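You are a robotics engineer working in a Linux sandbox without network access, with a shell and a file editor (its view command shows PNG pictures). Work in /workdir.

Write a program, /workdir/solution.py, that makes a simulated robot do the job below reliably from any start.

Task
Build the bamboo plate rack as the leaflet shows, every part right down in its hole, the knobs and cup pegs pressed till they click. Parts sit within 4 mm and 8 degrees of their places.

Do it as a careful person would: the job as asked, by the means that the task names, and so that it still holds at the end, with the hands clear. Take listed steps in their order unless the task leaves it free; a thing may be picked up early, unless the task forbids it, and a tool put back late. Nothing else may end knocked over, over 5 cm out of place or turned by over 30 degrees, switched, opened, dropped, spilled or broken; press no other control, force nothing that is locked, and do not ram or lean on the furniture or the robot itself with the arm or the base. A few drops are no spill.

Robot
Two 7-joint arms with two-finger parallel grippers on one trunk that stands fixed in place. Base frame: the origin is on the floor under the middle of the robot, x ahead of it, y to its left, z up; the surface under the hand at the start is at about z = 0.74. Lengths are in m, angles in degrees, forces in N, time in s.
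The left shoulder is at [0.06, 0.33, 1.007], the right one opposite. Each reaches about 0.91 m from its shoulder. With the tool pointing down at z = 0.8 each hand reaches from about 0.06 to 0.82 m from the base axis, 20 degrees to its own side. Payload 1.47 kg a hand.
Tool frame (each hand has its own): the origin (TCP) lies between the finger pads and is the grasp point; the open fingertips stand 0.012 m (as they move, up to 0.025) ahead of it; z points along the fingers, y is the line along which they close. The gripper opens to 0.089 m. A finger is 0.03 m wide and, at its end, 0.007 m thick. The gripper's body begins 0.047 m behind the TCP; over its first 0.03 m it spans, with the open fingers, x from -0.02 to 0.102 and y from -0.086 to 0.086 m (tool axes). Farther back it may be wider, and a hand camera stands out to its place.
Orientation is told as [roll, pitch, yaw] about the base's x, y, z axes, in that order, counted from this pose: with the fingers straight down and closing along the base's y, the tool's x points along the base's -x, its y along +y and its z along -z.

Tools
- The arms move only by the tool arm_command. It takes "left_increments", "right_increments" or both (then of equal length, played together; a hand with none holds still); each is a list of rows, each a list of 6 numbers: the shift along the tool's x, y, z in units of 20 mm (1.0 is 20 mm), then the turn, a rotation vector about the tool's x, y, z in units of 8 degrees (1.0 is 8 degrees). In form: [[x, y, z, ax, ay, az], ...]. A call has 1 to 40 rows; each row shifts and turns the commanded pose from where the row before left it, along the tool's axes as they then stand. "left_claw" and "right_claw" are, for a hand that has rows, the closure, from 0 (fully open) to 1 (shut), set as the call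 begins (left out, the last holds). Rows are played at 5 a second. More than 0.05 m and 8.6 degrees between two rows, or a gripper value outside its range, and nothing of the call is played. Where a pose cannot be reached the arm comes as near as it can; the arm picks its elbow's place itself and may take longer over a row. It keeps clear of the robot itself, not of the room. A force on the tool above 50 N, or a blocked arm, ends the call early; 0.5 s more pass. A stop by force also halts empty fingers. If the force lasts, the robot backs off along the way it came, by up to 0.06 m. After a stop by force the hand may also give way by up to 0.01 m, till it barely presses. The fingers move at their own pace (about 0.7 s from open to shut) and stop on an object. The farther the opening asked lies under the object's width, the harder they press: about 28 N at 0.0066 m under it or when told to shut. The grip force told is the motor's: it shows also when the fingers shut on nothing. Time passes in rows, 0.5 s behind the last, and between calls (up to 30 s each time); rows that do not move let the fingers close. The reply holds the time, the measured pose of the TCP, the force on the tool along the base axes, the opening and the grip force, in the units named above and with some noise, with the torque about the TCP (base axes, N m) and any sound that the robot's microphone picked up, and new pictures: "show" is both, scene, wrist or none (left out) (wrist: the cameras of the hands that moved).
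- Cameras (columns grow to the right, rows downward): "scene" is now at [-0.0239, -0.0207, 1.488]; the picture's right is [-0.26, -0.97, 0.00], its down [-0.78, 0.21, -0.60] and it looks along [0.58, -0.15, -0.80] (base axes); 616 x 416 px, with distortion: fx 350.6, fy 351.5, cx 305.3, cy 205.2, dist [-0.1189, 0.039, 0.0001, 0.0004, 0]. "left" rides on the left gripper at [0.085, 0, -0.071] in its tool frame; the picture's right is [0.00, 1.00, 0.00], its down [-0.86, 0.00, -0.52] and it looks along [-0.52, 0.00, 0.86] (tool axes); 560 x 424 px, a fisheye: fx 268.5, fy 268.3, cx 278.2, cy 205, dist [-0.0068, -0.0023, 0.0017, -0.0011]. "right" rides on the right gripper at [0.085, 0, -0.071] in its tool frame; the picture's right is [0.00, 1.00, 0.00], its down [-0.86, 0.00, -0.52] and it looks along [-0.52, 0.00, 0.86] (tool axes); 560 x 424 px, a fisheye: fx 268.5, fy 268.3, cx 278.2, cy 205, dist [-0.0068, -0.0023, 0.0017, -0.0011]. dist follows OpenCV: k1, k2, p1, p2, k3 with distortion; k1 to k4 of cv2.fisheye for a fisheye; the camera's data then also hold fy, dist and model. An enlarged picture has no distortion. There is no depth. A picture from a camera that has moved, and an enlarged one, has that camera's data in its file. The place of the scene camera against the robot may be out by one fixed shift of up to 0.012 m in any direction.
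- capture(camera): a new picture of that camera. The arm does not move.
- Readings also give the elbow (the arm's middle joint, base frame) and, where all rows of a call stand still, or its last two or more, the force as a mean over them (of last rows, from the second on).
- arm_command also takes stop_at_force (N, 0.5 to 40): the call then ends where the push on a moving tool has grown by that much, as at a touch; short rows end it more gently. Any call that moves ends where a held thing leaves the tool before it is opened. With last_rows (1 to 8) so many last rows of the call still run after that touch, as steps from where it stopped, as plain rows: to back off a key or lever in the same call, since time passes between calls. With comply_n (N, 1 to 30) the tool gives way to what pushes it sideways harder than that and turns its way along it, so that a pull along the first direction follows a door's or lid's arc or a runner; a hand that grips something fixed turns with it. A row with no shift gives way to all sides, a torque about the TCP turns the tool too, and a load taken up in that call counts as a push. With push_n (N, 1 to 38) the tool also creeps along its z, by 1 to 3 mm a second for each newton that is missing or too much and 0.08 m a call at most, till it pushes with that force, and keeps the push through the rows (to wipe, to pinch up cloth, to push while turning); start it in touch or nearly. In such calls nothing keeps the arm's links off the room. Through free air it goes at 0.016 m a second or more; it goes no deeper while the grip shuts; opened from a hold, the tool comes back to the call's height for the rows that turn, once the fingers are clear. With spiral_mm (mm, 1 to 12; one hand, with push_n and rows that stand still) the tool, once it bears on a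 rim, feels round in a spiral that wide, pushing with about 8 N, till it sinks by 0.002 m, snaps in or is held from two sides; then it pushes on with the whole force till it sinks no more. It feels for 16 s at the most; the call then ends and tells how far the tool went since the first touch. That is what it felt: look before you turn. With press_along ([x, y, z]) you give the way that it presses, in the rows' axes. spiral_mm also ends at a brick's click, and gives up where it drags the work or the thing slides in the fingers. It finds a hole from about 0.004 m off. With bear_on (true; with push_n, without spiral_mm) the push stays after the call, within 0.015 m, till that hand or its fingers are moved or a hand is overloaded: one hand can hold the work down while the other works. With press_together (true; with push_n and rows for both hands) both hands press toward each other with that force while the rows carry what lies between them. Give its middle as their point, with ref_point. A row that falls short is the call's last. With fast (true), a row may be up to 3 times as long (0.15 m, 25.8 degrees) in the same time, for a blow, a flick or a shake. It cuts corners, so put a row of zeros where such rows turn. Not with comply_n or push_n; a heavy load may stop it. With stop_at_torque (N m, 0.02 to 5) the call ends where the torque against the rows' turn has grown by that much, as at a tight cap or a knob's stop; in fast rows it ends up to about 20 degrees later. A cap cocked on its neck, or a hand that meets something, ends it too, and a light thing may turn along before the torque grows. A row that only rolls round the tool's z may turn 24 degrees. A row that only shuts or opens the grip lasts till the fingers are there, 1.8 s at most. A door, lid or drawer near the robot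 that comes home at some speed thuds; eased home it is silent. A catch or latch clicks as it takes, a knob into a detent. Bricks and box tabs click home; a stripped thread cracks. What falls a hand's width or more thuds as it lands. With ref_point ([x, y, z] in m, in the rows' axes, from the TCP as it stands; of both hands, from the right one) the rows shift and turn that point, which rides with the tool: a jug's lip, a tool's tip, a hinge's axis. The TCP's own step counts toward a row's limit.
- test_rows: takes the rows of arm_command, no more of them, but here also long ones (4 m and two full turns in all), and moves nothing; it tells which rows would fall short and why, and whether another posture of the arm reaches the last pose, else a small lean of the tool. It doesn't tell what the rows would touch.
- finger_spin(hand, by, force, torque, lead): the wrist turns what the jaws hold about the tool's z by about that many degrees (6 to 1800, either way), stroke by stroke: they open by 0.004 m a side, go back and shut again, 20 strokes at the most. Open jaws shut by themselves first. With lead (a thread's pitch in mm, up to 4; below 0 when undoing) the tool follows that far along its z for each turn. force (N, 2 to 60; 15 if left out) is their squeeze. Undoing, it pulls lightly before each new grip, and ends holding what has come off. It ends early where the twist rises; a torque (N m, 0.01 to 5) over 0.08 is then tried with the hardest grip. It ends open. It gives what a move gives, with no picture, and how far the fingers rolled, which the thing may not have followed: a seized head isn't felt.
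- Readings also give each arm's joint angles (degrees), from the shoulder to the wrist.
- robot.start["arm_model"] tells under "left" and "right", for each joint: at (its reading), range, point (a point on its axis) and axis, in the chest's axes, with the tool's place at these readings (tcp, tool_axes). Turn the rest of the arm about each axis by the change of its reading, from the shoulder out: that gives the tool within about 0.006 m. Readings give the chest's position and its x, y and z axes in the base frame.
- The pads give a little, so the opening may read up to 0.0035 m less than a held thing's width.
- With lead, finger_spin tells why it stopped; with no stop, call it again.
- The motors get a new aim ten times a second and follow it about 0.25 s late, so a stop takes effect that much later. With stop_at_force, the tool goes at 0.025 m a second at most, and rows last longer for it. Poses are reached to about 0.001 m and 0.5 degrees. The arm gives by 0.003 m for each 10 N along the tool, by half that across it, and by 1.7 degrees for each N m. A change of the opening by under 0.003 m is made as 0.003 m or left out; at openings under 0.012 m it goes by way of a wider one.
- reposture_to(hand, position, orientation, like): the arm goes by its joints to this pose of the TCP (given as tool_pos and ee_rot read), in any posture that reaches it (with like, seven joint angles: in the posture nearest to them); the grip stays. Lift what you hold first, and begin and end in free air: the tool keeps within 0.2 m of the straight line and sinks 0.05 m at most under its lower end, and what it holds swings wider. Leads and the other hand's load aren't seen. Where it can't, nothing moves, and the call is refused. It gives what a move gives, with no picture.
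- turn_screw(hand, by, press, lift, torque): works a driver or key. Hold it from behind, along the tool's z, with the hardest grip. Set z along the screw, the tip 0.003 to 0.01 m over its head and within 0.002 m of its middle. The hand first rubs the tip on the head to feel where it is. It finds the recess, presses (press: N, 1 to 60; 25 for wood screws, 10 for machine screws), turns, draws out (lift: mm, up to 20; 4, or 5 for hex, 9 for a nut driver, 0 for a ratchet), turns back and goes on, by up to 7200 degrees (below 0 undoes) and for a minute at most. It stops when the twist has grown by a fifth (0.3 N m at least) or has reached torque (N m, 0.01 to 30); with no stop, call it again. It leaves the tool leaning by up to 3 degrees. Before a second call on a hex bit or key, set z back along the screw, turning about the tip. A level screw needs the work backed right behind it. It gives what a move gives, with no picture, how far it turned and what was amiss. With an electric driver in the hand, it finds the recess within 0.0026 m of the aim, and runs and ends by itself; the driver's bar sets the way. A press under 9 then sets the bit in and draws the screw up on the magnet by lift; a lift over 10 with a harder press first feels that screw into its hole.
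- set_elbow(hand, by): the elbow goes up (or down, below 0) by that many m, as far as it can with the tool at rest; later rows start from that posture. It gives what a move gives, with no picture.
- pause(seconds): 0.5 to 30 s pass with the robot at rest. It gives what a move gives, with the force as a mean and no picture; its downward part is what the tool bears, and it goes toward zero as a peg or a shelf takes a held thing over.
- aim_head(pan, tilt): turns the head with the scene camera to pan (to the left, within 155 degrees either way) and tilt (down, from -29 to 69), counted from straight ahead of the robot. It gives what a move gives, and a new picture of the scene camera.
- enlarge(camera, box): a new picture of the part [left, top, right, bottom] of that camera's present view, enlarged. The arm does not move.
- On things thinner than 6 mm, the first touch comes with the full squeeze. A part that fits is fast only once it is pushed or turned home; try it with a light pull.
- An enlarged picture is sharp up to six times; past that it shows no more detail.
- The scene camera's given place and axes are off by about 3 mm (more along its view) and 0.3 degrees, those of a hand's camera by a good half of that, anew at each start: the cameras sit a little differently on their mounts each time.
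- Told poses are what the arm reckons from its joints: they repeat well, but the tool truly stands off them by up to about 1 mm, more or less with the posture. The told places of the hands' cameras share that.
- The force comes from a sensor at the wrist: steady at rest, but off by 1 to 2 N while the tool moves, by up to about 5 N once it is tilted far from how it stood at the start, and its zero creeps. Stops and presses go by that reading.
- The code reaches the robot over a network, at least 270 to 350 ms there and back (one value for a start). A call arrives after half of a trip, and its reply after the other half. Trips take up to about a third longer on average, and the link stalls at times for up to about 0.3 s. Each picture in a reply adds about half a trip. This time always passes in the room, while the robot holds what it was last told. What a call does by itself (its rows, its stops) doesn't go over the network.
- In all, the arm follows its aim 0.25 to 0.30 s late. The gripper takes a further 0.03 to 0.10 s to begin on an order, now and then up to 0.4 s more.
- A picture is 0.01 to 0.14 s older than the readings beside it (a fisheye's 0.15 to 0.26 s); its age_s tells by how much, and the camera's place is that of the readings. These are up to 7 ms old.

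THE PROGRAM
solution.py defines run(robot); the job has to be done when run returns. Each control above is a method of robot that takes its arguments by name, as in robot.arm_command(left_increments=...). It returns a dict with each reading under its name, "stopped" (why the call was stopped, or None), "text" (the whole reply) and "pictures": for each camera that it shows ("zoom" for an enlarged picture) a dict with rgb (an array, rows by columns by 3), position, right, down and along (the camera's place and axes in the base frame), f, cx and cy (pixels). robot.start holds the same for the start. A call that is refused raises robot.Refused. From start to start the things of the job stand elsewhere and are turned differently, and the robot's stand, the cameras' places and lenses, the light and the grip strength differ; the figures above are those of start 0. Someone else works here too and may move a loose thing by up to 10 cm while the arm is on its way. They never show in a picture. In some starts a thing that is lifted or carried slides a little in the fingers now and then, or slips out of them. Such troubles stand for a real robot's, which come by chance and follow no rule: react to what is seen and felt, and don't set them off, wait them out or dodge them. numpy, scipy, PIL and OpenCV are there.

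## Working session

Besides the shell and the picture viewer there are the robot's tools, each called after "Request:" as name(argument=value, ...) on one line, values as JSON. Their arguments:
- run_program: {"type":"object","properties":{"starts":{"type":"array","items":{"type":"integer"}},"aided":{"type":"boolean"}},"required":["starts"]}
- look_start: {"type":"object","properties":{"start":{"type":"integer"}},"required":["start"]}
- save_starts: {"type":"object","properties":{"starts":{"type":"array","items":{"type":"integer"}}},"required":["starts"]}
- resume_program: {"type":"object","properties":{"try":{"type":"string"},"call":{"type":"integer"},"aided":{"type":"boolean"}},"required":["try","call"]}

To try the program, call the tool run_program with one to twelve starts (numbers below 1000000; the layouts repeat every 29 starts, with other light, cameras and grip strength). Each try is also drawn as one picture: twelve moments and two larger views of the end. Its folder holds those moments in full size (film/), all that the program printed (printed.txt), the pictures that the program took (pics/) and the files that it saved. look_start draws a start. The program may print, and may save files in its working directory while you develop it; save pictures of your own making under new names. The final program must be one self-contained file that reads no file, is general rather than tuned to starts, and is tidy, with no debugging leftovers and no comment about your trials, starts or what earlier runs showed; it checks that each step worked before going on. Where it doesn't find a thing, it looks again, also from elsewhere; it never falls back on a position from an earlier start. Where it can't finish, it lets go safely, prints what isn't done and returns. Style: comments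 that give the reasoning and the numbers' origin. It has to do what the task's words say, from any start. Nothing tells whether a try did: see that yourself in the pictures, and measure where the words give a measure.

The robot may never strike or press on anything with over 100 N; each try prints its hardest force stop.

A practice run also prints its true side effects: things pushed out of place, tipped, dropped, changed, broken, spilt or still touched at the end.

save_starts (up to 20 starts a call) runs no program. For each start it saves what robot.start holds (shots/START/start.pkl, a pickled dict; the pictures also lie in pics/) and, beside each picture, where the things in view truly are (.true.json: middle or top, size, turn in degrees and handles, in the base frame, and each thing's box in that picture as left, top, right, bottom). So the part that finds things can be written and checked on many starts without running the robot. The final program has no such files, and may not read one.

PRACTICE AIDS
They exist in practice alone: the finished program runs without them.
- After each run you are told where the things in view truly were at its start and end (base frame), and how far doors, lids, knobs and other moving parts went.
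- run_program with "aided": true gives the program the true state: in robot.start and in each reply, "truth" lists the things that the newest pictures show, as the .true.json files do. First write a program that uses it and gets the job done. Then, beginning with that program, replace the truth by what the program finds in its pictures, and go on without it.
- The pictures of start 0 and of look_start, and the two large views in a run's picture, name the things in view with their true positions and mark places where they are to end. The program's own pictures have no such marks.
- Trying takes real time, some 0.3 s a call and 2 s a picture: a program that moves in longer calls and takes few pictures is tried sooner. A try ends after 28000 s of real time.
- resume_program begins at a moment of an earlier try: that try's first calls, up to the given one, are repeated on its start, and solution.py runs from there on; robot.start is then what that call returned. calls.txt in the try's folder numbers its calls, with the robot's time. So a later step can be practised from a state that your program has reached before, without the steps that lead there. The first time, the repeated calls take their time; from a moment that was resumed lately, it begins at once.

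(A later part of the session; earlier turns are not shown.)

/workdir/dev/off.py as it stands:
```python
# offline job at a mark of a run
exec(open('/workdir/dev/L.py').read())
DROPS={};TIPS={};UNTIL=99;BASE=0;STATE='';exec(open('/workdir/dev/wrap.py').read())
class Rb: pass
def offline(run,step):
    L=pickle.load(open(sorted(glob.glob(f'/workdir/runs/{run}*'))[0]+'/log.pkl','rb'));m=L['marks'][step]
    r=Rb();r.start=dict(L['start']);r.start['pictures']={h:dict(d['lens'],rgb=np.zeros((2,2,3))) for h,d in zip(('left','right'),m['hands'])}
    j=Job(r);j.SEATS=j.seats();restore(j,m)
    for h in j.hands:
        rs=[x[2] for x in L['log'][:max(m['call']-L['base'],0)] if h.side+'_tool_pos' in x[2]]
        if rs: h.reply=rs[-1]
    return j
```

Request:
run_program(starts=[4,1,13,14,15,17,18,19])

```text
start 4: the program ran to its end; ended at 931 s after 390 calls; force stops 0; side effects: none; picture: runs/055_start4/film.png
truly, at the start (base frame, m): plate rack frame middle [0.526, -0.104, 0.758], turned -83.0 degrees; plate hoop middle [0.383, 0.195, 0.791], turned -6.0 degrees; plate hoop middle [0.423, 0.191, 0.791], turned -6.0 degrees; plate hoop middle [0.463, 0.186, 0.791], turned -6.0 degrees; plate hoop middle [0.503, 0.182, 0.791], turned -6.0 degrees; plate hoop middle [0.542, 0.178, 0.791], turned -6.0 degrees; plate hoop middle [0.582, 0.174, 0.791], turned -6.0 degrees; plate hoop middle [0.622, 0.17, 0.791], turned -6.0 degrees; cup rail middle [0.365, -0.13, 0.748], turned -90.0 degrees; rack post middle [0.624, -0.397, 0.813], turned -104.0 degrees; rack post middle [0.609, -0.455, 0.813], turned -104.0 degrees; spoon pot middle [0.361, -0.393, 0.782], turned 90.0 degrees; post knob middle [0.428, -0.322, 0.751], turned 179.0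 degrees; post knob middle [0.422, -0.482, 0.751], turned 68.0 degrees; cup peg middle [0.566, -0.382, 0.787], turned -104.0 degrees; cup peg middle [0.551, -0.44, 0.787], turned -104.0 degrees
truly, at the end (base frame, m): plate rack frame middle [0.526, -0.104, 0.758], turned -83.0 degrees; plate hoop middle [0.383, 0.195, 0.791], turned -6.0 degrees; plate hoop middle [0.423, 0.191, 0.791], turned -6.0 degrees; plate hoop middle [0.463, 0.186, 0.791], turned -6.0 degrees; plate hoop middle [0.503, 0.182, 0.791], turned -6.0 degrees; plate hoop middle [0.542, 0.178, 0.791], turned -6.0 degrees; plate hoop middle [0.582, 0.174, 0.791], turned -6.0 degrees; plate hoop middle [0.622, 0.17, 0.791], turned -6.0 degrees; cup rail middle [0.597, -0.096, 0.876], turned -83.0 degrees; rack post middle [0.615, -0.245, 0.825], turned -88.0 degrees; rack post middle [0.579, 0.053, 0.825], turned -71.0 degrees; spoon pot middle [0.361, -0.393, 0.782], turned 90.0 degrees; post knob middle [0.615, -0.245, 0.895], turned -69.0 degrees; post knob middle [0.579, 0.053, 0.895], turned 106.0 degrees; cup peg middle [0.566, -0.382, 0.787], turned -104.0 degrees; cup peg middle [0.551, -0.44, 0.787], turned -104.0 degrees
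The rack is built.
fpost90 noslide fpost90 fpost0 OK1 frail1 noslide OK2 f peg0 f peg89 SLID[6, 24]>[10, 62, -50] f peg88 f peg0 OK6 t=930

start 1: the program ran to its end; ended at 686 s after 211 calls; force stops 0; side effects: none; picture: runs/055_start1/film.png
truly, at the start (base frame, m): plate rack frame middle [0.474, -0.018, 0.758], turned -87.0 degrees; plate hoop middle [0.405, 0.231, 0.791], turned 12.0 degrees; plate hoop middle [0.445, 0.239, 0.791], turned 12.0 degrees; plate hoop middle [0.484, 0.247, 0.791], turned 12.0 degrees; plate hoop middle [0.523, 0.256, 0.791], turned 12.0 degrees; plate hoop middle [0.562, 0.264, 0.791], turned 12.0 degrees; plate hoop middle [0.601, 0.272, 0.791], turned 12.0 degrees; plate hoop middle [0.64, 0.28, 0.791], turned 12.0 degrees; cup rail middle [0.286, 0.009, 0.748], turned -89.0 degrees; rack post middle [0.559, -0.246, 0.813], turned -84.0 degrees; rack post middle [0.565, -0.306, 0.813], turned -84.0 degrees; spoon pot middle [0.358, -0.419, 0.782], turned 60.0 degrees; post knob middle [0.305, -0.219, 0.751], turned 109.0 degrees; post knob middle [0.3, -0.315, 0.751], turned -170.0 degrees; cup peg middle [0.499, -0.253, 0.787], turned -84.0 degrees; cup peg middle [0.505, -0.312, 0.787], turned -84.0 degrees
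truly, at the end (base frame, m): plate rack frame middle [0.474, -0.018, 0.758], turned -87.0 degrees; plate hoop middle [0.405, 0.231, 0.791], turned 12.0 degrees; plate hoop middle [0.445, 0.239, 0.791], turned 12.0 degrees; plate hoop middle [0.484, 0.247, 0.791], turned 12.0 degrees; plate hoop middle [0.523, 0.256, 0.791], turned 12.0 degrees; plate hoop middle [0.562, 0.264, 0.791], turned 12.0 degrees; plate hoop middle [0.601, 0.272, 0.791], turned 12.0 degrees; plate hoop middle [0.64, 0.28, 0.791], turned 12.0 degrees; cup rail middle [0.315, 0.017, 0.748], turned -87.0 degrees; rack post middle [0.553, -0.164, 0.825], turned -144.0 degrees; rack post middle [0.538, 0.135, 0.825], turned -55.0 degrees; spoon pot middle [0.358, -0.419, 0.782], turned 60.0 degrees; post knob middle [0.305, -0.219, 0.751], turned 109.0 degrees; post knob middle [0.3, -0.315, 0.751], turned -170.0 degrees; cup peg middle [0.499, -0.253, 0.787], turned -84.0 degrees; cup peg middle [0.505, -0.312, 0.787], turned -84.0 degrees
Stopped: no hand reaches both a cup rail and its seat.
Not fitted: cup rail, knob, knob, cup peg, cup peg, cup peg, cup peg, hoop, hoop, hoop, hoop, hoop, hoop, hoop, pot
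fpost0 noslide OK1 frail179 frail179 SLID[-12, 22]>[-12, 22, 0] frail180 frail180 frail180 frail180 frail180 frail180 t=686

start 13: the program ran to its end; ended at 791 s after 331 calls; force stops 0; side effects: none; picture: runs/055_start13/film.png
truly, at the start (base frame, m): plate rack frame middle [0.59, -0.026, 0.758], turned -98.0 degrees; plate hoop middle [0.454, 0.23, 0.791], turned 12.0 degrees; plate hoop middle [0.493, 0.238, 0.791], turned 12.0 degrees; plate hoop middle [0.532, 0.246, 0.791], turned 12.0 degrees; plate hoop middle [0.572, 0.254, 0.791], turned 12.0 degrees; plate hoop middle [0.611, 0.262, 0.791], turned 12.0 degrees; plate hoop middle [0.65, 0.27, 0.791], turned 12.0 degrees; plate hoop middle [0.689, 0.279, 0.791], turned 12.0 degrees; cup rail middle [0.435, -0.047, 0.748], turned -93.0 degrees; rack post middle [0.655, -0.266, 0.813], turned -93.0 degrees; rack post middle [0.653, -0.326, 0.813], turned -93.0 degrees; spoon pot middle [0.479, -0.48, 0.782], turned -135.0 degrees; post knob middle [0.403, -0.259, 0.751], turned 38.0 degrees; post knob middle [0.48, -0.409, 0.751], turned -132.0 degrees; cup peg middle [0.595, -0.264, 0.787], turned -93.0 degrees; cup peg middle [0.593, -0.324, 0.787], turned -93.0 degrees
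truly, at the end (base frame, m): plate rack frame middle [0.59, -0.026, 0.758], turned -98.0 degrees; plate hoop middle [0.454, 0.23, 0.791], turned 12.0 degrees; plate hoop middle [0.493, 0.238, 0.791], turned 12.0 degrees; plate hoop middle [0.532, 0.246, 0.791], turned 12.0 degrees; plate hoop middle [0.572, 0.254, 0.791], turned 12.0 degrees; plate hoop middle [0.611, 0.262, 0.791], turned 12.0 degrees; plate hoop middle [0.65, 0.27, 0.791], turned 12.0 degrees; plate hoop middle [0.689, 0.279, 0.791], turned 12.0 degrees; cup rail middle [0.662, -0.036, 0.876], turned -98.0 degrees; rack post middle [0.642, -0.184, 0.825], turned 125.0 degrees; rack post middle [0.681, 0.113, 0.825], turned -83.0 degrees; spoon pot middle [0.479, -0.48, 0.782], turned -135.0 degrees; post knob middle [0.681, 0.113, 0.895], turned 61.0 degrees; post knob middle [0.642, -0.184, 0.895], turned -96.0 degrees; cup peg middle [0.666, -0.005, 0.911], turned -98.0 degrees; cup peg middle [0.594, -0.324, 0.787], turned -92.0 degrees
The rack is built.
fpost90 noslide fpost0 OK1 frail0 frail0 SLID[-25, 0]>[-24, -1, 0] OK2 f peg91 noslide OK6 t=790

start 14: the program ran to its end; ended at 1540 s after 674 calls; force stops 0; side effects: pr knob0 on the floor; picture: runs/055_start14/film.png
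truly, at the start (base frame, m): plate rack frame middle [0.564, -0.098, 0.758], turned -97.0 degrees; plate hoop middle [0.395, 0.199, 0.791], turned -4.0 degrees; plate hoop middle [0.435, 0.196, 0.791], turned -4.0 degrees; plate hoop middle [0.475, 0.193, 0.791], turned -4.0 degrees; plate hoop middle [0.515, 0.191, 0.791], turned -4.0 degrees; plate hoop middle [0.555, 0.188, 0.791], turned -4.0 degrees; plate hoop middle [0.595, 0.185, 0.791], turned -4.0 degrees; plate hoop middle [0.635, 0.182, 0.791], turned -4.0 degrees; cup rail middle [0.415, -0.151, 0.748], turned -91.0 degrees; rack post middle [0.643, -0.4, 0.813], turned -92.0 degrees; rack post middle [0.641, -0.46, 0.813], turned -92.0 degrees; spoon pot middle [0.427, -0.502, 0.782], turned -150.0 degrees; post knob middle [0.561, -0.334, 0.751], turned 77.0 degrees; post knob middle [0.489, -0.325, 0.751], turned -78.0 degrees; cup peg middle [0.583, -0.398, 0.787], turned -92.0 degrees; cup peg middle [0.581, -0.457, 0.787], turned -92.0 degrees
truly, at the end (base frame, m): plate rack frame middle [0.564, -0.098, 0.758], turned -97.0 degrees; plate hoop middle [0.395, 0.199, 0.791], turned -4.0 degrees; plate hoop middle [0.435, 0.196, 0.791], turned -4.0 degrees; plate hoop middle [0.475, 0.193, 0.791], turned -4.0 degrees; plate hoop middle [0.515, 0.191, 0.791], turned -4.0 degrees; plate hoop middle [0.555, 0.188, 0.791], turned -4.0 degrees; plate hoop middle [0.595, 0.185, 0.791], turned -4.0 degrees; plate hoop middle [0.635, 0.182, 0.791], turned -4.0 degrees; cup rail middle [0.635, -0.106, 0.876], turned -97.0 degrees; rack post middle [0.653, 0.042, 0.825], turned -40.0 degrees; rack post middle [0.616, -0.256, 0.825], turned -64.0 degrees; spoon pot middle [0.427, -0.502, 0.782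], turned -150.0 degrees; post knob middle [0.108, -0.531, 0.012], turned -140.0 degrees; post knob middle [0.653, 0.042, 0.895], turned -28.0 degrees; cup peg middle [0.583, -0.398, 0.787], turned -92.0 degrees; cup peg middle [0.639, -0.075, 0.911], turned -37.0 degrees
  lost: the fallen knob can't be found
  found True frame [0. 0.]
  stands 0.25
  lost: the fallen cup peg can't be found
The rack is built.
frail0 frail0 SLID[-18, 18]>[-19, 18, 0] frail0 frail0 OK2 f? f? f? f? f? f? f? f? LOST4 slid peg[0,0,-8] again peg slid peg[-1,0,6] push peg f? f? f peg91 f? f? f? f? f? LOST5 t=1540

start 15: the program ran to its end; ended at 879 s after 351 calls; force stops 0; side effects: none; picture: runs/055_start15/film.png
truly, at the start (base frame, m): plate rack frame middle [0.51, 0.028, 0.758], turned -96.0 degrees; plate hoop middle [0.439, 0.313, 0.791], turned 2.0 degrees; plate hoop middle [0.479, 0.315, 0.791], turned 2.0 degrees; plate hoop middle [0.519, 0.316, 0.791], turned 2.0 degrees; plate hoop middle [0.559, 0.317, 0.791], turned 2.0 degrees; plate hoop middle [0.599, 0.318, 0.791], turned 2.0 degrees; plate hoop middle [0.639, 0.319, 0.791], turned 2.0 degrees; plate hoop middle [0.679, 0.32, 0.791], turned 2.0 degrees; cup rail middle [0.346, 0.03, 0.748], turned -92.0 degrees; rack post middle [0.56, -0.21, 0.813], turned -83.0 degrees; rack post middle [0.567, -0.27, 0.813], turned -83.0 degrees; spoon pot middle [0.403, -0.379, 0.782], turned -15.0 degrees; post knob middle [0.375, -0.222, 0.751], turned -83.0 degrees; post knob middle [0.375, -0.287, 0.751], turned 145.0 degrees; cup peg middle [0.5, -0.217, 0.787], turned -83.0 degrees; cup peg middle [0.507, -0.276, 0.787], turned -83.0 degrees
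truly, at the end (base frame, m): plate rack frame middle [0.51, 0.028, 0.758], turned -96.0 degrees; plate hoop middle [0.439, 0.313, 0.791], turned 2.0 degrees; plate hoop middle [0.479, 0.315, 0.791], turned 2.0 degrees; plate hoop middle [0.519, 0.316, 0.791], turned 2.0 degrees; plate hoop middle [0.559, 0.317, 0.791], turned 2.0 degrees; plate hoop middle [0.599, 0.318, 0.791], turned 2.0 degrees; plate hoop middle [0.639, 0.319, 0.791], turned 2.0 degrees; plate hoop middle [0.679, 0.32, 0.791], turned 2.0 degrees; cup rail middle [0.581, 0.019, 0.876], turned -96.0 degrees; rack post middle [0.565, -0.13, 0.825], turned -3.0 degrees; rack post middle [0.597, 0.168, 0.825], turned -70.0 degrees; spoon pot middle [0.403, -0.379, 0.782], turned -15.0 degrees; post knob middle [0.597, 0.168, 0.895], turned -13.0 degrees; post knob middle [0.525, -0.168, 0.751], turned 179.0 degrees; cup peg middle [0.584, 0.05, 0.911], turned -84.0 degrees; cup peg middle [0.507, -0.276, 0.787], turned -83.0 degrees
  lost: no hand reaches both a knob and its seat
The rack is built.
frail0 frail0 SLID[-25, 0]>[-23, 1, 0] frail0 OK2 fknob177 noslide fknob178 fknob178 fknob179 fknob176 fknob178 fknob177 LOST4 f peg0 noslide OK5 t=879

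start 17: the program ran to its end; ended at 1378 s after 541 calls; force stops 0; side effects: none; picture: runs/055_start17/film.png
truly, at the start (base frame, m): plate rack frame middle [0.533, -0.056, 0.758], turned -80.0 degrees; plate hoop middle [0.426, 0.205, 0.791], turned 4.0 degrees; plate hoop middle [0.466, 0.208, 0.791], turned 4.0 degrees; plate hoop middle [0.506, 0.211, 0.791], turned 4.0 degrees; plate hoop middle [0.546, 0.214, 0.791], turned 4.0 degrees; plate hoop middle [0.585, 0.217, 0.791], turned 4.0 degrees; plate hoop middle [0.625, 0.22, 0.791], turned 4.0 degrees; plate hoop middle [0.665, 0.223, 0.791], turned 4.0 degrees; cup rail middle [0.366, -0.045, 0.748], turned -94.0 degrees; rack post middle [0.598, -0.315, 0.813], turned -90.0 degrees; rack post middle [0.599, -0.375, 0.813], turned -90.0 degrees; spoon pot middle [0.353, -0.456, 0.782], turned -93.0 degrees; post knob middle [0.347, -0.32, 0.751], turned 127.0 degrees; post knob middle [0.394, -0.326, 0.751], turned -102.0 degrees; cup peg middle [0.538, -0.316, 0.787], turned -90.0 degrees; cup peg middle [0.539, -0.376, 0.787], turned -90.0 degrees
truly, at the end (base frame, m): plate rack frame middle [0.533, -0.056, 0.758], turned -80.0 degrees; plate hoop middle [0.426, 0.205, 0.791], turned 4.0 degrees; plate hoop middle [0.466, 0.208, 0.791], turned 4.0 degrees; plate hoop middle [0.506, 0.211, 0.791], turned 4.0 degrees; plate hoop middle [0.546, 0.214, 0.791], turned 4.0 degrees; plate hoop middle [0.585, 0.217, 0.791], turned 4.0 degrees; plate hoop middle [0.625, 0.22, 0.791], turned 4.0 degrees; plate hoop middle [0.665, 0.223, 0.791], turned 4.0 degrees; cup rail middle [0.605, -0.042, 0.876], turned 101.0 degrees; rack post middle [0.577, 0.105, 0.825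], turned -34.0 degrees; rack post middle [0.632, -0.19, 0.825], turned -140.0 degrees; spoon pot middle [0.353, -0.456, 0.782], turned -93.0 degrees; post knob middle [0.577, 0.105, 0.895], turned -12.0 degrees; post knob middle [0.632, -0.19, 0.895], turned 132.0 degrees; cup peg middle [0.538, -0.316, 0.787], turned -90.0 degrees; cup peg middle [0.539, -0.376, 0.787], turned -90.0 degrees
  lost: the fallen cup peg can't be found
The rack is built.
frail90 frail91 SLID[-6, -24]>[-53, -57, 0] frail0 OK2 fknob0 fknob0 SLID[-25, 0]>[5, 0, 0] OK3 fknob0 fknob0 f? f? f? f? f? f? f? f? LOST5 t=1377

start 18: the program ran to its end; ended at 1327 s after 531 calls; force stops 0; side effects: none; picture: runs/055_start18/film.png
truly, at the start (base frame, m): plate rack frame middle [0.512, -0.033, 0.758], turned -89.0 degrees; plate hoop middle [0.296, 0.294, 0.791], turned -1.0 degrees; plate hoop middle [0.336, 0.293, 0.791], turned -1.0 degrees; plate hoop middle [0.376, 0.293, 0.791], turned -1.0 degrees; plate hoop middle [0.416, 0.292, 0.791], turned -1.0 degrees; plate hoop middle [0.456, 0.291, 0.791], turned -1.0 degrees; plate hoop middle [0.496, 0.29, 0.791], turned -1.0 degrees; plate hoop middle [0.536, 0.289, 0.791], turned -1.0 degrees; cup rail middle [0.325, -0.038, 0.748], turned -89.0 degrees; rack post middle [0.544, -0.253, 0.813], turned -91.0 degrees; rack post middle [0.543, -0.313, 0.813], turned -91.0 degrees; spoon pot middle [0.595, -0.409, 0.782], turned 95.0 degrees; post knob middle [0.373, -0.078, 0.751], turned -107.0 degrees; post knob middle [0.34, -0.33, 0.751], turned 11.0 degrees; cup peg middle [0.484, -0.252, 0.787], turned -91.0 degrees; cup peg middle [0.483, -0.312, 0.787], turned -91.0 degrees
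truly, at the end (base frame, m): plate rack frame middle [0.512, -0.033, 0.758], turned -89.0 degrees; plate hoop middle [0.296, 0.294, 0.791], turned -1.0 degrees; plate hoop middle [0.336, 0.293, 0.791], turned -1.0 degrees; plate hoop middle [0.376, 0.293, 0.791], turned -1.0 degrees; plate hoop middle [0.416, 0.292, 0.791], turned -1.0 degrees; plate hoop middle [0.456, 0.291, 0.791], turned -1.0 degrees; plate hoop middle [0.496, 0.29, 0.791], turned -1.0 degrees; plate hoop middle [0.536, 0.289, 0.791], turned -1.0 degrees; cup rail middle [0.584, -0.031, 0.876], turned -89.0 degrees; rack post middle [0.586, -0.181, 0.825], turned -88.0 degrees; rack post middle [0.581, 0.118, 0.825], turned -57.0 degrees; spoon pot middle [0.595, -0.409, 0.782], turned 95.0 degrees; post knob middle [0.581, 0.118, 0.895], turned -65.0 degrees; post knob middle [0.586, -0.181, 0.895], turned -64.0 degrees; cup peg middle [0.484, -0.252, 0.787], turned -91.0 degrees; cup peg middle [0.483, -0.312, 0.787], turned -91.0 degrees
  lost: the fallen cup peg can't be found
The rack is built.
frail0 frail0 SLID[-22, 12]>[-21, 14, 0] OK2 fknob4 fknob3 SLID[-6, -24]>[-7, -23, -1] OK3 f peg89 f? f? f? f? f? f? f? LOST5 f peg89 f peg88 SLID[-24, 6]>[-8, 4, -1] f peg0 again peg t=1326

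start 19: the program ran to its end; ended at 980 s after 425 calls; force stops 0; side effects: none; picture: runs/055_start19/film.png
truly, at the start (base frame, m): plate rack frame middle [0.501, 0.045, 0.758], turned -84.0 degrees; plate hoop middle [0.384, 0.327, 0.791], turned 5.0 degrees; plate hoop middle [0.424, 0.331, 0.791], turned 5.0 degrees; plate hoop middle [0.464, 0.335, 0.791], turned 5.0 degrees; plate hoop middle [0.504, 0.338, 0.791], turned 5.0 degrees; plate hoop middle [0.543, 0.342, 0.791], turned 5.0 degrees; plate hoop middle [0.583, 0.346, 0.791], turned 5.0 degrees; plate hoop middle [0.623, 0.35, 0.791], turned 5.0 degrees; cup rail middle [0.292, 0.021, 0.748], turned -89.0 degrees; rack post middle [0.554, -0.227, 0.813], turned -77.0 degrees; rack post middle [0.568, -0.285, 0.813], turned -77.0 degrees; spoon pot middle [0.353, -0.428, 0.782], turned -176.0 degrees; post knob middle [0.369, -0.189, 0.751], turned 46.0 degrees; post knob middle [0.271, -0.282, 0.751], turned 5.0 degrees; cup peg middle [0.496, -0.241, 0.787], turned -77.0 degrees; cup peg middle [0.509, -0.299, 0.787], turned -77.0 degrees
truly, at the end (base frame, m): plate rack frame middle [0.501, 0.045, 0.758], turned -84.0 degrees; plate hoop middle [0.384, 0.327, 0.791], turned 5.0 degrees; plate hoop middle [0.424, 0.331, 0.791], turned 5.0 degrees; plate hoop middle [0.464, 0.335, 0.791], turned 5.0 degrees; plate hoop middle [0.504, 0.338, 0.791], turned 5.0 degrees; plate hoop middle [0.543, 0.342, 0.791], turned 5.0 degrees; plate hoop middle [0.583, 0.346, 0.791], turned 5.0 degrees; plate hoop middle [0.623, 0.35, 0.791], turned 5.0 degrees; cup rail middle [0.572, 0.051, 0.876], turned -84.0 degrees; rack post middle [0.557, 0.201, 0.825], turned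 -23.0 degrees; rack post middle [0.587, -0.097, 0.825], turned -128.0 degrees; spoon pot middle [0.353, -0.428, 0.782], turned -176.0 degrees; post knob middle [0.557, 0.201, 0.895], turned 112.0 degrees; post knob middle [0.587, -0.097, 0.895], turned 148.0 degrees; cup peg middle [0.492, -0.25, 0.788], turned -63.0 degrees; cup peg middle [0.509, -0.299, 0.787], turned -77.0 degrees
  found True leaflet [0. 0.]
  found True knob [0. 2.]
The rack is built.
frail0 frail0 SLID[-24, 6]>[-25, 6, 0] frail0 OK2 fknob0 fknob0 SLID[-25, 0]>[-24, 1, 0] OK4 f peg89 f peg88 SLID[-22, -12]>[-11, -1, -1] f peg0 OK5 t=980
```

```bash
cd /workdir && ls && wc -l src/*.py && cat build.py && ls runs | tail -20
```

```text
__pycache__
build.py
dev
ev.sh
final_candidate.py
final_candidate2.py
fits.sh
last.sh
mont.py
pics
runs
shots
solution.py
src
src_old1
src_old10
src_old2
src_old3
src_old4
src_old5
src_old6
src_old7
src_old8
src_old9
start0
tr.sh
v
   276 src/a_geometry.py
   437 src/b_vision.py
   314 src/c_hand.py
   991 src/d_job.py
  2018 total
"""build.py [until] [run step] -> development solution.py;  build.py final -> the plain program"""
import sys,pickle,base64,zlib,glob
src=''.join(open(f).read() for f in sorted(glob.glob('/workdir/src/*.py')))
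a=sys.argv[1:]
if a[:1]==['final']:
    open('/workdir/solution.py','w').write(src);sys.exit()
until=int(a[0]) if a else 99;state='';base=0
if len(a)>1:
    run=sorted(glob.glob(f'/workdir/runs/{a[1]}*'))[0]
    L=pickle.load(open(run+'/log.pkl','rb'));m=L['marks'][int(a[2])];base=m['call'];m['arm_model']=L['start'].get('arm_model') or pickle.load(open('/workdir/shots/0/start.pkl','rb'))['arm_model']
    if 'ground' not in m:
        exec(open('/workdir/dev/off.py').read(),g:={});m['ground']=g['offline'](a[1],min(L['marks'])).ground
    slip=int(__import__('os').environ.get('SLIP',0))
    if slip:
        import numpy as np
        i=slip-L['base']-1
        while not any(L['held'][i]): i-=1
        h=0 if L['held'][i][0] else 1;kind,held=L['held'][i][h];side=('left','right')[h]
        while L['held'][i-1][h]: i-=1
        m['hold']=bool(__import__('os').environ.get('HOLD'));m['slip']=(h,kind,held,L['log'][i-1][2][side+'_tool_pos']);base=slip
    state=base64.b64encode(zlib.compress(pickle.dumps(m))).decode();print('resume',run.split('/')[-1],'call',base)
open('/workdir/solution.py','w').write(src+f'\nUNTIL={until}\nBASE={base}\nSTATE={state!r}\n'+open('/workdir/dev/wrap.py').read()+f'\nTIPS={__import__("os").environ.get("TIPS","{}")}\nDROPS={__import__("os").environ.get("DROPS","{}")}\n')
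052_start103
053_start103
054_start1
054_start10
054_start11
054_start12
054_start2
054_start4
054_start6
054_start7
054_start8
054_start9
055_start1
055_start13
055_start14
055_start15
055_start17
055_start18
055_start19
055_start4
```

```bash
cd /workdir && cat src/a_geometry.py
```

```text
"""Builds the bamboo plate rack: posts, cup rail, knobs, cup pegs, plate hoops and spoon pot.

The hands' cameras first find every thing roughly by its colour and shape. For each part the
program then picks the hand and the grip that clear the other things best, measures the part
in an enlarged picture and takes it. Over the seat it measures the part in the fingers and the
holes below in the same pictures, so that the camera's own errors cancel, and feels the part in.
A part counts as done when touch, a picture and, for knobs and pegs, the click all say so.

A thing that isn't where it was is looked for again. A part that has fallen is found by its colour
and stood up in a clear place; one that has tipped in the fingers is set down and taken anew.
"""

import copy
from collections import namedtuple
from itertools import product
from operator import itemgetter

import cv2
import numpy as np
from scipy.optimize import differential_evolution, least_squares
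from scipy.spatial import ConvexHull
from scipy.spatial.distance import cdist
from scipy.spatial.transform import Rotation

MM = 0.001
DEG = np.pi / 180
TABLE = 0.74                 # height of the bench, from the task's description


# ----------------------------------------------------------------------------
# Poses are 4 x 4 matrices in the base frame.
# ----------------------------------------------------------------------------

def pose(x=0.0, y=0.0, z=0.0, yaw=0.0, pitch=0.0, roll=0.0):
    T = np.eye(4)
    T[:3, :3] = Rotation.from_euler("xyz", [roll, pitch, yaw]).as_matrix()
    T[:3, 3] = x, y, z
    return T


def twist(d):
    """The pose made of a shift d[:3] and a rotation vector d[3:]."""
    T = np.eye(4)
    T[:3, :3] = Rotation.from_rotvec(d[3:]).as_matrix()
    T[:3, 3] = d[:3]
    return T


def untwist(T):
    return np.r_[T[:3, 3], Rotation.from_matrix(T[:3, :3]).as_rotvec()]


def inv(T):
    return np.linalg.inv(T)


def apply(T, points):
    return np.asarray(points) @ T[:3, :3].T + T[:3, 3]


def moved(T, x=0.0, y=0.0, z=0.0):
    """T shifted along the base axes."""
    return pose(x, y, z) @ T


def yaw_of(T):
    return np.arctan2(T[1, 0], T[0, 0])


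def lean_of(T):
    """Angle between the pose's z axis and the vertical."""
    return np.arccos(np.clip(T[2, 2], -1, 1))


def unit(v):
    return v / np.maximum(np.linalg.norm(v, axis=-1, keepdims=True), 1e-12)


def span(a, b, step):
    """Points from a to b, both included, at most `step` apart."""
    a, b = np.asarray(a, float), np.asarray(b, float)
    return np.linspace(a, b, int(np.ceil(np.linalg.norm(b - a) / step - 1e-9)) + 1)


def ring(x, y, z, radius, count):
    a = np.arange(count) * 2 * np.pi / count
    return np.c_[x + radius * np.cos(a), y + radius * np.sin(a), np.full(count, z)]


def chain(a, b, radius):
    """Balls (x, y, z, radius) that fill a rod from a to b."""
    centres = span(a, b, max(radius, 5 * MM))
    return np.c_[centres, np.full(len(centres), radius)]


def block(low, high):
    """Small balls that fill a box with those corners, in mm."""
    steps = [span((a + 2) * MM, (b - 2) * MM, 6 * MM) for a, b in zip(low, high)]
    return np.stack(np.meshgrid(*steps, [3 * MM]), axis=-1).reshape(-1, 4)


def placed_balls(T, balls):
    return np.c_[apply(T, balls[:, :3]), balls[:, 3]]


def bottom(T, balls):
    """Height of the lowest point of the balls at pose T."""
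    return (apply(T, balls[:, :3])[:, 2] - balls[:, 3]).min()


def gap_between(some, others):
    """The least gap between two sets of balls."""
    return (cdist(some[:, :3], others[:, :3]) - some[:, 3:] - others[:, 3]).min(initial=np.inf)


def headroom(some, others):
    """The least gap as some balls are lifted straight up past those others that are over them."""
    reach = some[:, 3:] + others[:, 3]
    return np.min(cdist(some[:, :2], others[:, :2]) - reach, where=others[:, 2] > some[:, 2:3] + reach, initial=np.inf)


def extent(T, balls, margin):
    """Points that enclose the balls at pose T."""
    return np.vstack([apply(T, balls[:, :3]) + way * (balls[:, 3:] + margin) for way in np.r_[np.eye(3), -np.eye(3)]])


# ----------------------------------------------------------------------------
# Shapes. Each gives `balls`, which stand for it in collision checks, and
# `outline(eye)`: points of the edges seen from `eye`, with their outward
# normals and their tangents. All sizes were measured in enlarged pictures.
# ----------------------------------------------------------------------------

class Turned:
    """A solid of revolution about z, from its profile [(z, radius), ...] in mm."""

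    def __init__(self, profile, look):
        self.look = look
        self.z, self.r = np.array(profile, float).T * MM
        self.height = self.z[-1]
        corners = np.c_[np.r_[0, self.r, 0], np.r_[self.z[0], self.z, self.z[-1]]]
        steps = np.diff(corners, axis=0)
        slopes = np.arctan2(-steps[:, 0], steps[:, 1])     # elevation of each face's normal
        samples = []
        for i, slope in enumerate(slopes):
            samples += [(*p, slope) for p in span(corners[i], corners[i + 1], MM)]
            if i + 1 < len(slopes) and slopes[i + 1] > slope:   # a convex corner has a fan of normals
                samples += [(*corners[i + 1], s) for s in span(slope, slopes[i + 1], 0.25 * DEG)]
        self.samples = np.array(samples)
        z = span(self.r[1], self.height - self.r[-2], 5 * MM)
        self.balls = np.c_[0 * z, 0 * z, z, np.interp(z, self.z, self.r) + 0.5 * MM]

    def outline(self, eye):
        # The surface is seen edge-on where its normal is square to the line of sight.
        r, z, slope = self.samples.T
        reach, bearing = np.hypot(eye[0], eye[1]) + 1e-9, np.arctan2(eye[1], eye[0])
        cosine = (r + np.tan(slope) * (z - eye[2])) / reach
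        seen = np.abs(cosine) < 1
        a = bearing + np.r_[np.arccos(cosine[seen]), -np.arccos(cosine[seen])]
        r, z, slope = np.tile(self.samples[seen].T, 2)
        points = np.c_[r * np.cos(a), r * np.sin(a), z]
        normals = np.c_[np.cos(slope) * np.cos(a), np.cos(slope) * np.sin(a), np.sin(slope)]
        sight = unit(eye - points)
        probe = points[:, None] + sight[:, None] * np.linspace(-0.06, 0.06, 60)[:, None]
        solid = np.interp(probe[..., 2], self.z, self.r, left=-1, right=-1)
        free = (np.hypot(probe[..., 0], probe[..., 1]) > solid - 0.2 * MM).all(axis=1)
        return points[free], normals[free], np.cross(normals, sight)[free]


class Hoop:
    """A U of 8 mm rod in the x-z plane, feet at z = 0, legs 80 mm apart."""

    look = "wood"
    radius, half, bar, bend = 4 * MM, 40 * MM, 89 * MM, 18 * MM
    height = bar + radius

    def __init__(self):
        a = span(0, 90 * DEG, 4 * DEG)
        side = np.vstack([
            span([self.half, 0, 5 * MM], [self.half, 0, self.bar - self.bend], MM)[:-1],
            np.c_[self.half - self.bend * (1 - np.cos(a)), 0 * a, self.bar - self.bend * (1 - np.sin(a))],
            span([self.half - self.bend, 0, self.bar], [0, 0, self.bar], MM)[1:-1]])
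        self.axis = np.vstack([side, side[::-1] * [-1, 1, 1]])
        self.along = unit(np.gradient(self.axis, axis=0))
        self.balls = np.c_[self.axis[::5], np.full(len(self.axis[::5]), self.radius + 0.5 * MM)]
        self.foot = Turned([(0, 3), (1, 4), (12, 4)], "wood")

    def outline(self, eye):
        toward = eye - self.axis
        toward -= self.along * (toward * self.along).sum(axis=1, keepdims=True)
        sine = np.minimum(self.radius / np.linalg.norm(toward, axis=1, keepdims=True), 1)
        sideways = np.cross(self.along, unit(toward)) * np.sqrt(1 - sine ** 2)
        normals = [sine * unit(toward) + s * sideways for s in (1, -1)]
        points = [self.axis + self.radius * n for n in normals]
        for x in (self.half, -self.half):
            p, n, _ = self.foot.outline(eye - [x, 0, 0])
            points.append(p[p[:, 2] < 5 * MM] + [x, 0, 0])
            normals.append(n[p[:, 2] < 5 * MM])
        points, normals = np.vstack(points), np.vstack(normals)
        sight = unit(eye - points)
        gap = np.linalg.norm(np.cross(self.axis[None, ::2] - points[:, None], sight[:, None]), axis=2)
        free = gap.min(axis=1) > self.radius - 0.3 * MM
        return points[free], normals[free], np.cross(normals, sight)[free]


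class Holes:
    """The rims of round holes [(x, y, z, radius), ...] in level faces."""

    look = "hole"

    def __init__(self, holes):
        self.points = np.vstack([ring(*h, int(h[3] * 8000)) for h in holes])
        self.normals = np.vstack([ring(0, 0, 0, 1, int(h[3] * 8000)) for h in holes])

    def outline(self, eye):
        seen = self.points[:, 2] < eye[2]
        return self.points[seen], self.normals[seen], np.cross(self.normals[seen], [0, 0, 1])


POST = Turned([(0, 8), (1, 9), (109.7, 9), (110, 8.7), (110.01, 5), (132.5, 5), (134, 3.7)], "wood")
POST_SHOULDER = 110 * MM     # the rail rests here
PEG = Turned([(0, 4), (1, 5), (11, 5), (11.01, 7), (61, 7), (67, 8.5), (73, 7.5), (76, 0.3)], "wood")
KNOB = Turned([(0, 11.7), (0.3, 12), (12, 12), (12.01, 11.4), (17, 10.9), (20.5, 7.5), (22, 0.3)], "knob")
POT = Turned([(0, 24), (1, 25), (84, 25), (85, 24.5)], "pot")
HOOP = Hoop()

# The frame's origin is the middle of its top face; x points to its back bar, y to the left.
FRAME_TOP = TABLE + 36 * MM
POST_SEATS = [(72 * MM, y * MM) for y in (150, -150)]
HOOP_SEATS = [(-30 * MM, (146 - 36 * k) * MM) for k in range(7)]
POT_SEAT = (-30 * MM, -128 * MM)
FRAME_BALLS = np.vstack(
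    [chain([x * MM, -0.16, -14 * MM], [x * MM, 0.16, -14 * MM], 15 * MM) for x in (-72, 10, 72)]
    + [chain([-0.078, y * MM, -14 * MM], [0.078, y * MM, -14 * MM], 15 * MM) for y in (-155, -128, 155)])
# Its wood more exactly: three bars, two low cross bars and the pot's block.
FRAME_WOOD = np.vstack([block((a, -170, -22), (b, 170, 0)) for a, b in ((-82, -58), (-2, 22), (56, 88))]
                       + [block((-93, y, -36), (93, y + 24, -20)) for y in (-170, 146)]
                       + [block((-58, -162, -22), (-2, -94, 0))])


class Rail:
    """The cup rail, 330 x 26 x 16 mm, along y, with its underside at z = 0."""

    look, height = "wood", 16 * MM
    post_holes = [(0, y * MM, 16 * MM, 5.7 * MM) for y in (150, -150)]
    peg_holes = [(0, y * MM, 16 * MM, 5.5 * MM) for y in (93, 31, -31, -93)]
    holes = Holes(post_holes + peg_holes)
    balls = np.vstack([chain([x * MM, -0.158, 8 * MM], [x * MM, 0.158, 8 * MM], 8.5 * MM) for x in (-5, 5)])

    def outline(self, eye):
        # An edge shows where one of its two faces is turned to the eye and the other isn't.
        half, middle, edges = np.array([13, 165, 8]) * MM, np.array([0, 0, 8 * MM]), []
        for k, a, b in product(range(3), (-1, 1), (-1, 1)):
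            along, one, other = np.roll(np.eye(3), -k, axis=0) * [[1], [a], [b]]
            if ((eye - middle - half * one) @ one > 0) != ((eye - middle - half * other) @ other > 0):
                corner = middle + half * (one + other)
                edges += [(p, one + other, along) for p in span(corner - half * along, corner + half * along, MM)]
        return np.array(edges).transpose(1, 0, 2)


RAIL = Rail()

# The two grey stands that the parts come in; origins in the middle, on the bench.
HOOP_SPOTS = [pose(40 * MM * k, 0, 4 * MM, yaw=90 * DEG) for k in range(-3, 4)]
POST_SPOTS = [pose(60 * MM, y * MM, 6 * MM) for y in (30, -30)]
PEG_SPOTS = [pose(x * MM, y * MM, 9 * MM) for x in (-60, 0) for y in (30, -30)]
STAND_TOP = 20 * MM
PEG_STAND_BALLS = np.vstack([chain([-0.08, y, 0.012], [0.08, y, 0.012], 0.013) for y in span(-0.04, 0.04, 0.02)])
HOOP_STAND_BALLS = np.vstack([chain([-0.13, y, 0.008], [0.13, y, 0.008], 0.013) for y in span(-0.045, 0.045, 0.02)])

# The leaflet stands on the bench, 0.41 m wide and 0.32 m high, and leans back; origin: the middle
# of its foot. Its balls begin 3 mm before it and end 10 mm beside it, as it is found less exactly.
LEAFLET_LEAN = 14 * DEG
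LEAFLET_BALLS = placed_balls(pose(pitch=LEAFLET_LEAN), np.array(
    [[0.017, y, z, 0.02] for y in span(-0.195, 0.195, 0.02) for z in span(0.02, 0.31, 0.02)]))
LEAFLET_DEPTH = 0.11         # of its base plate
WALL_BALLS = np.array([[0.1, y, z, 0.1] for y in span(-0.8, 0.6, 0.06) for z in span(0.03, 0.63, 0.06)])
```

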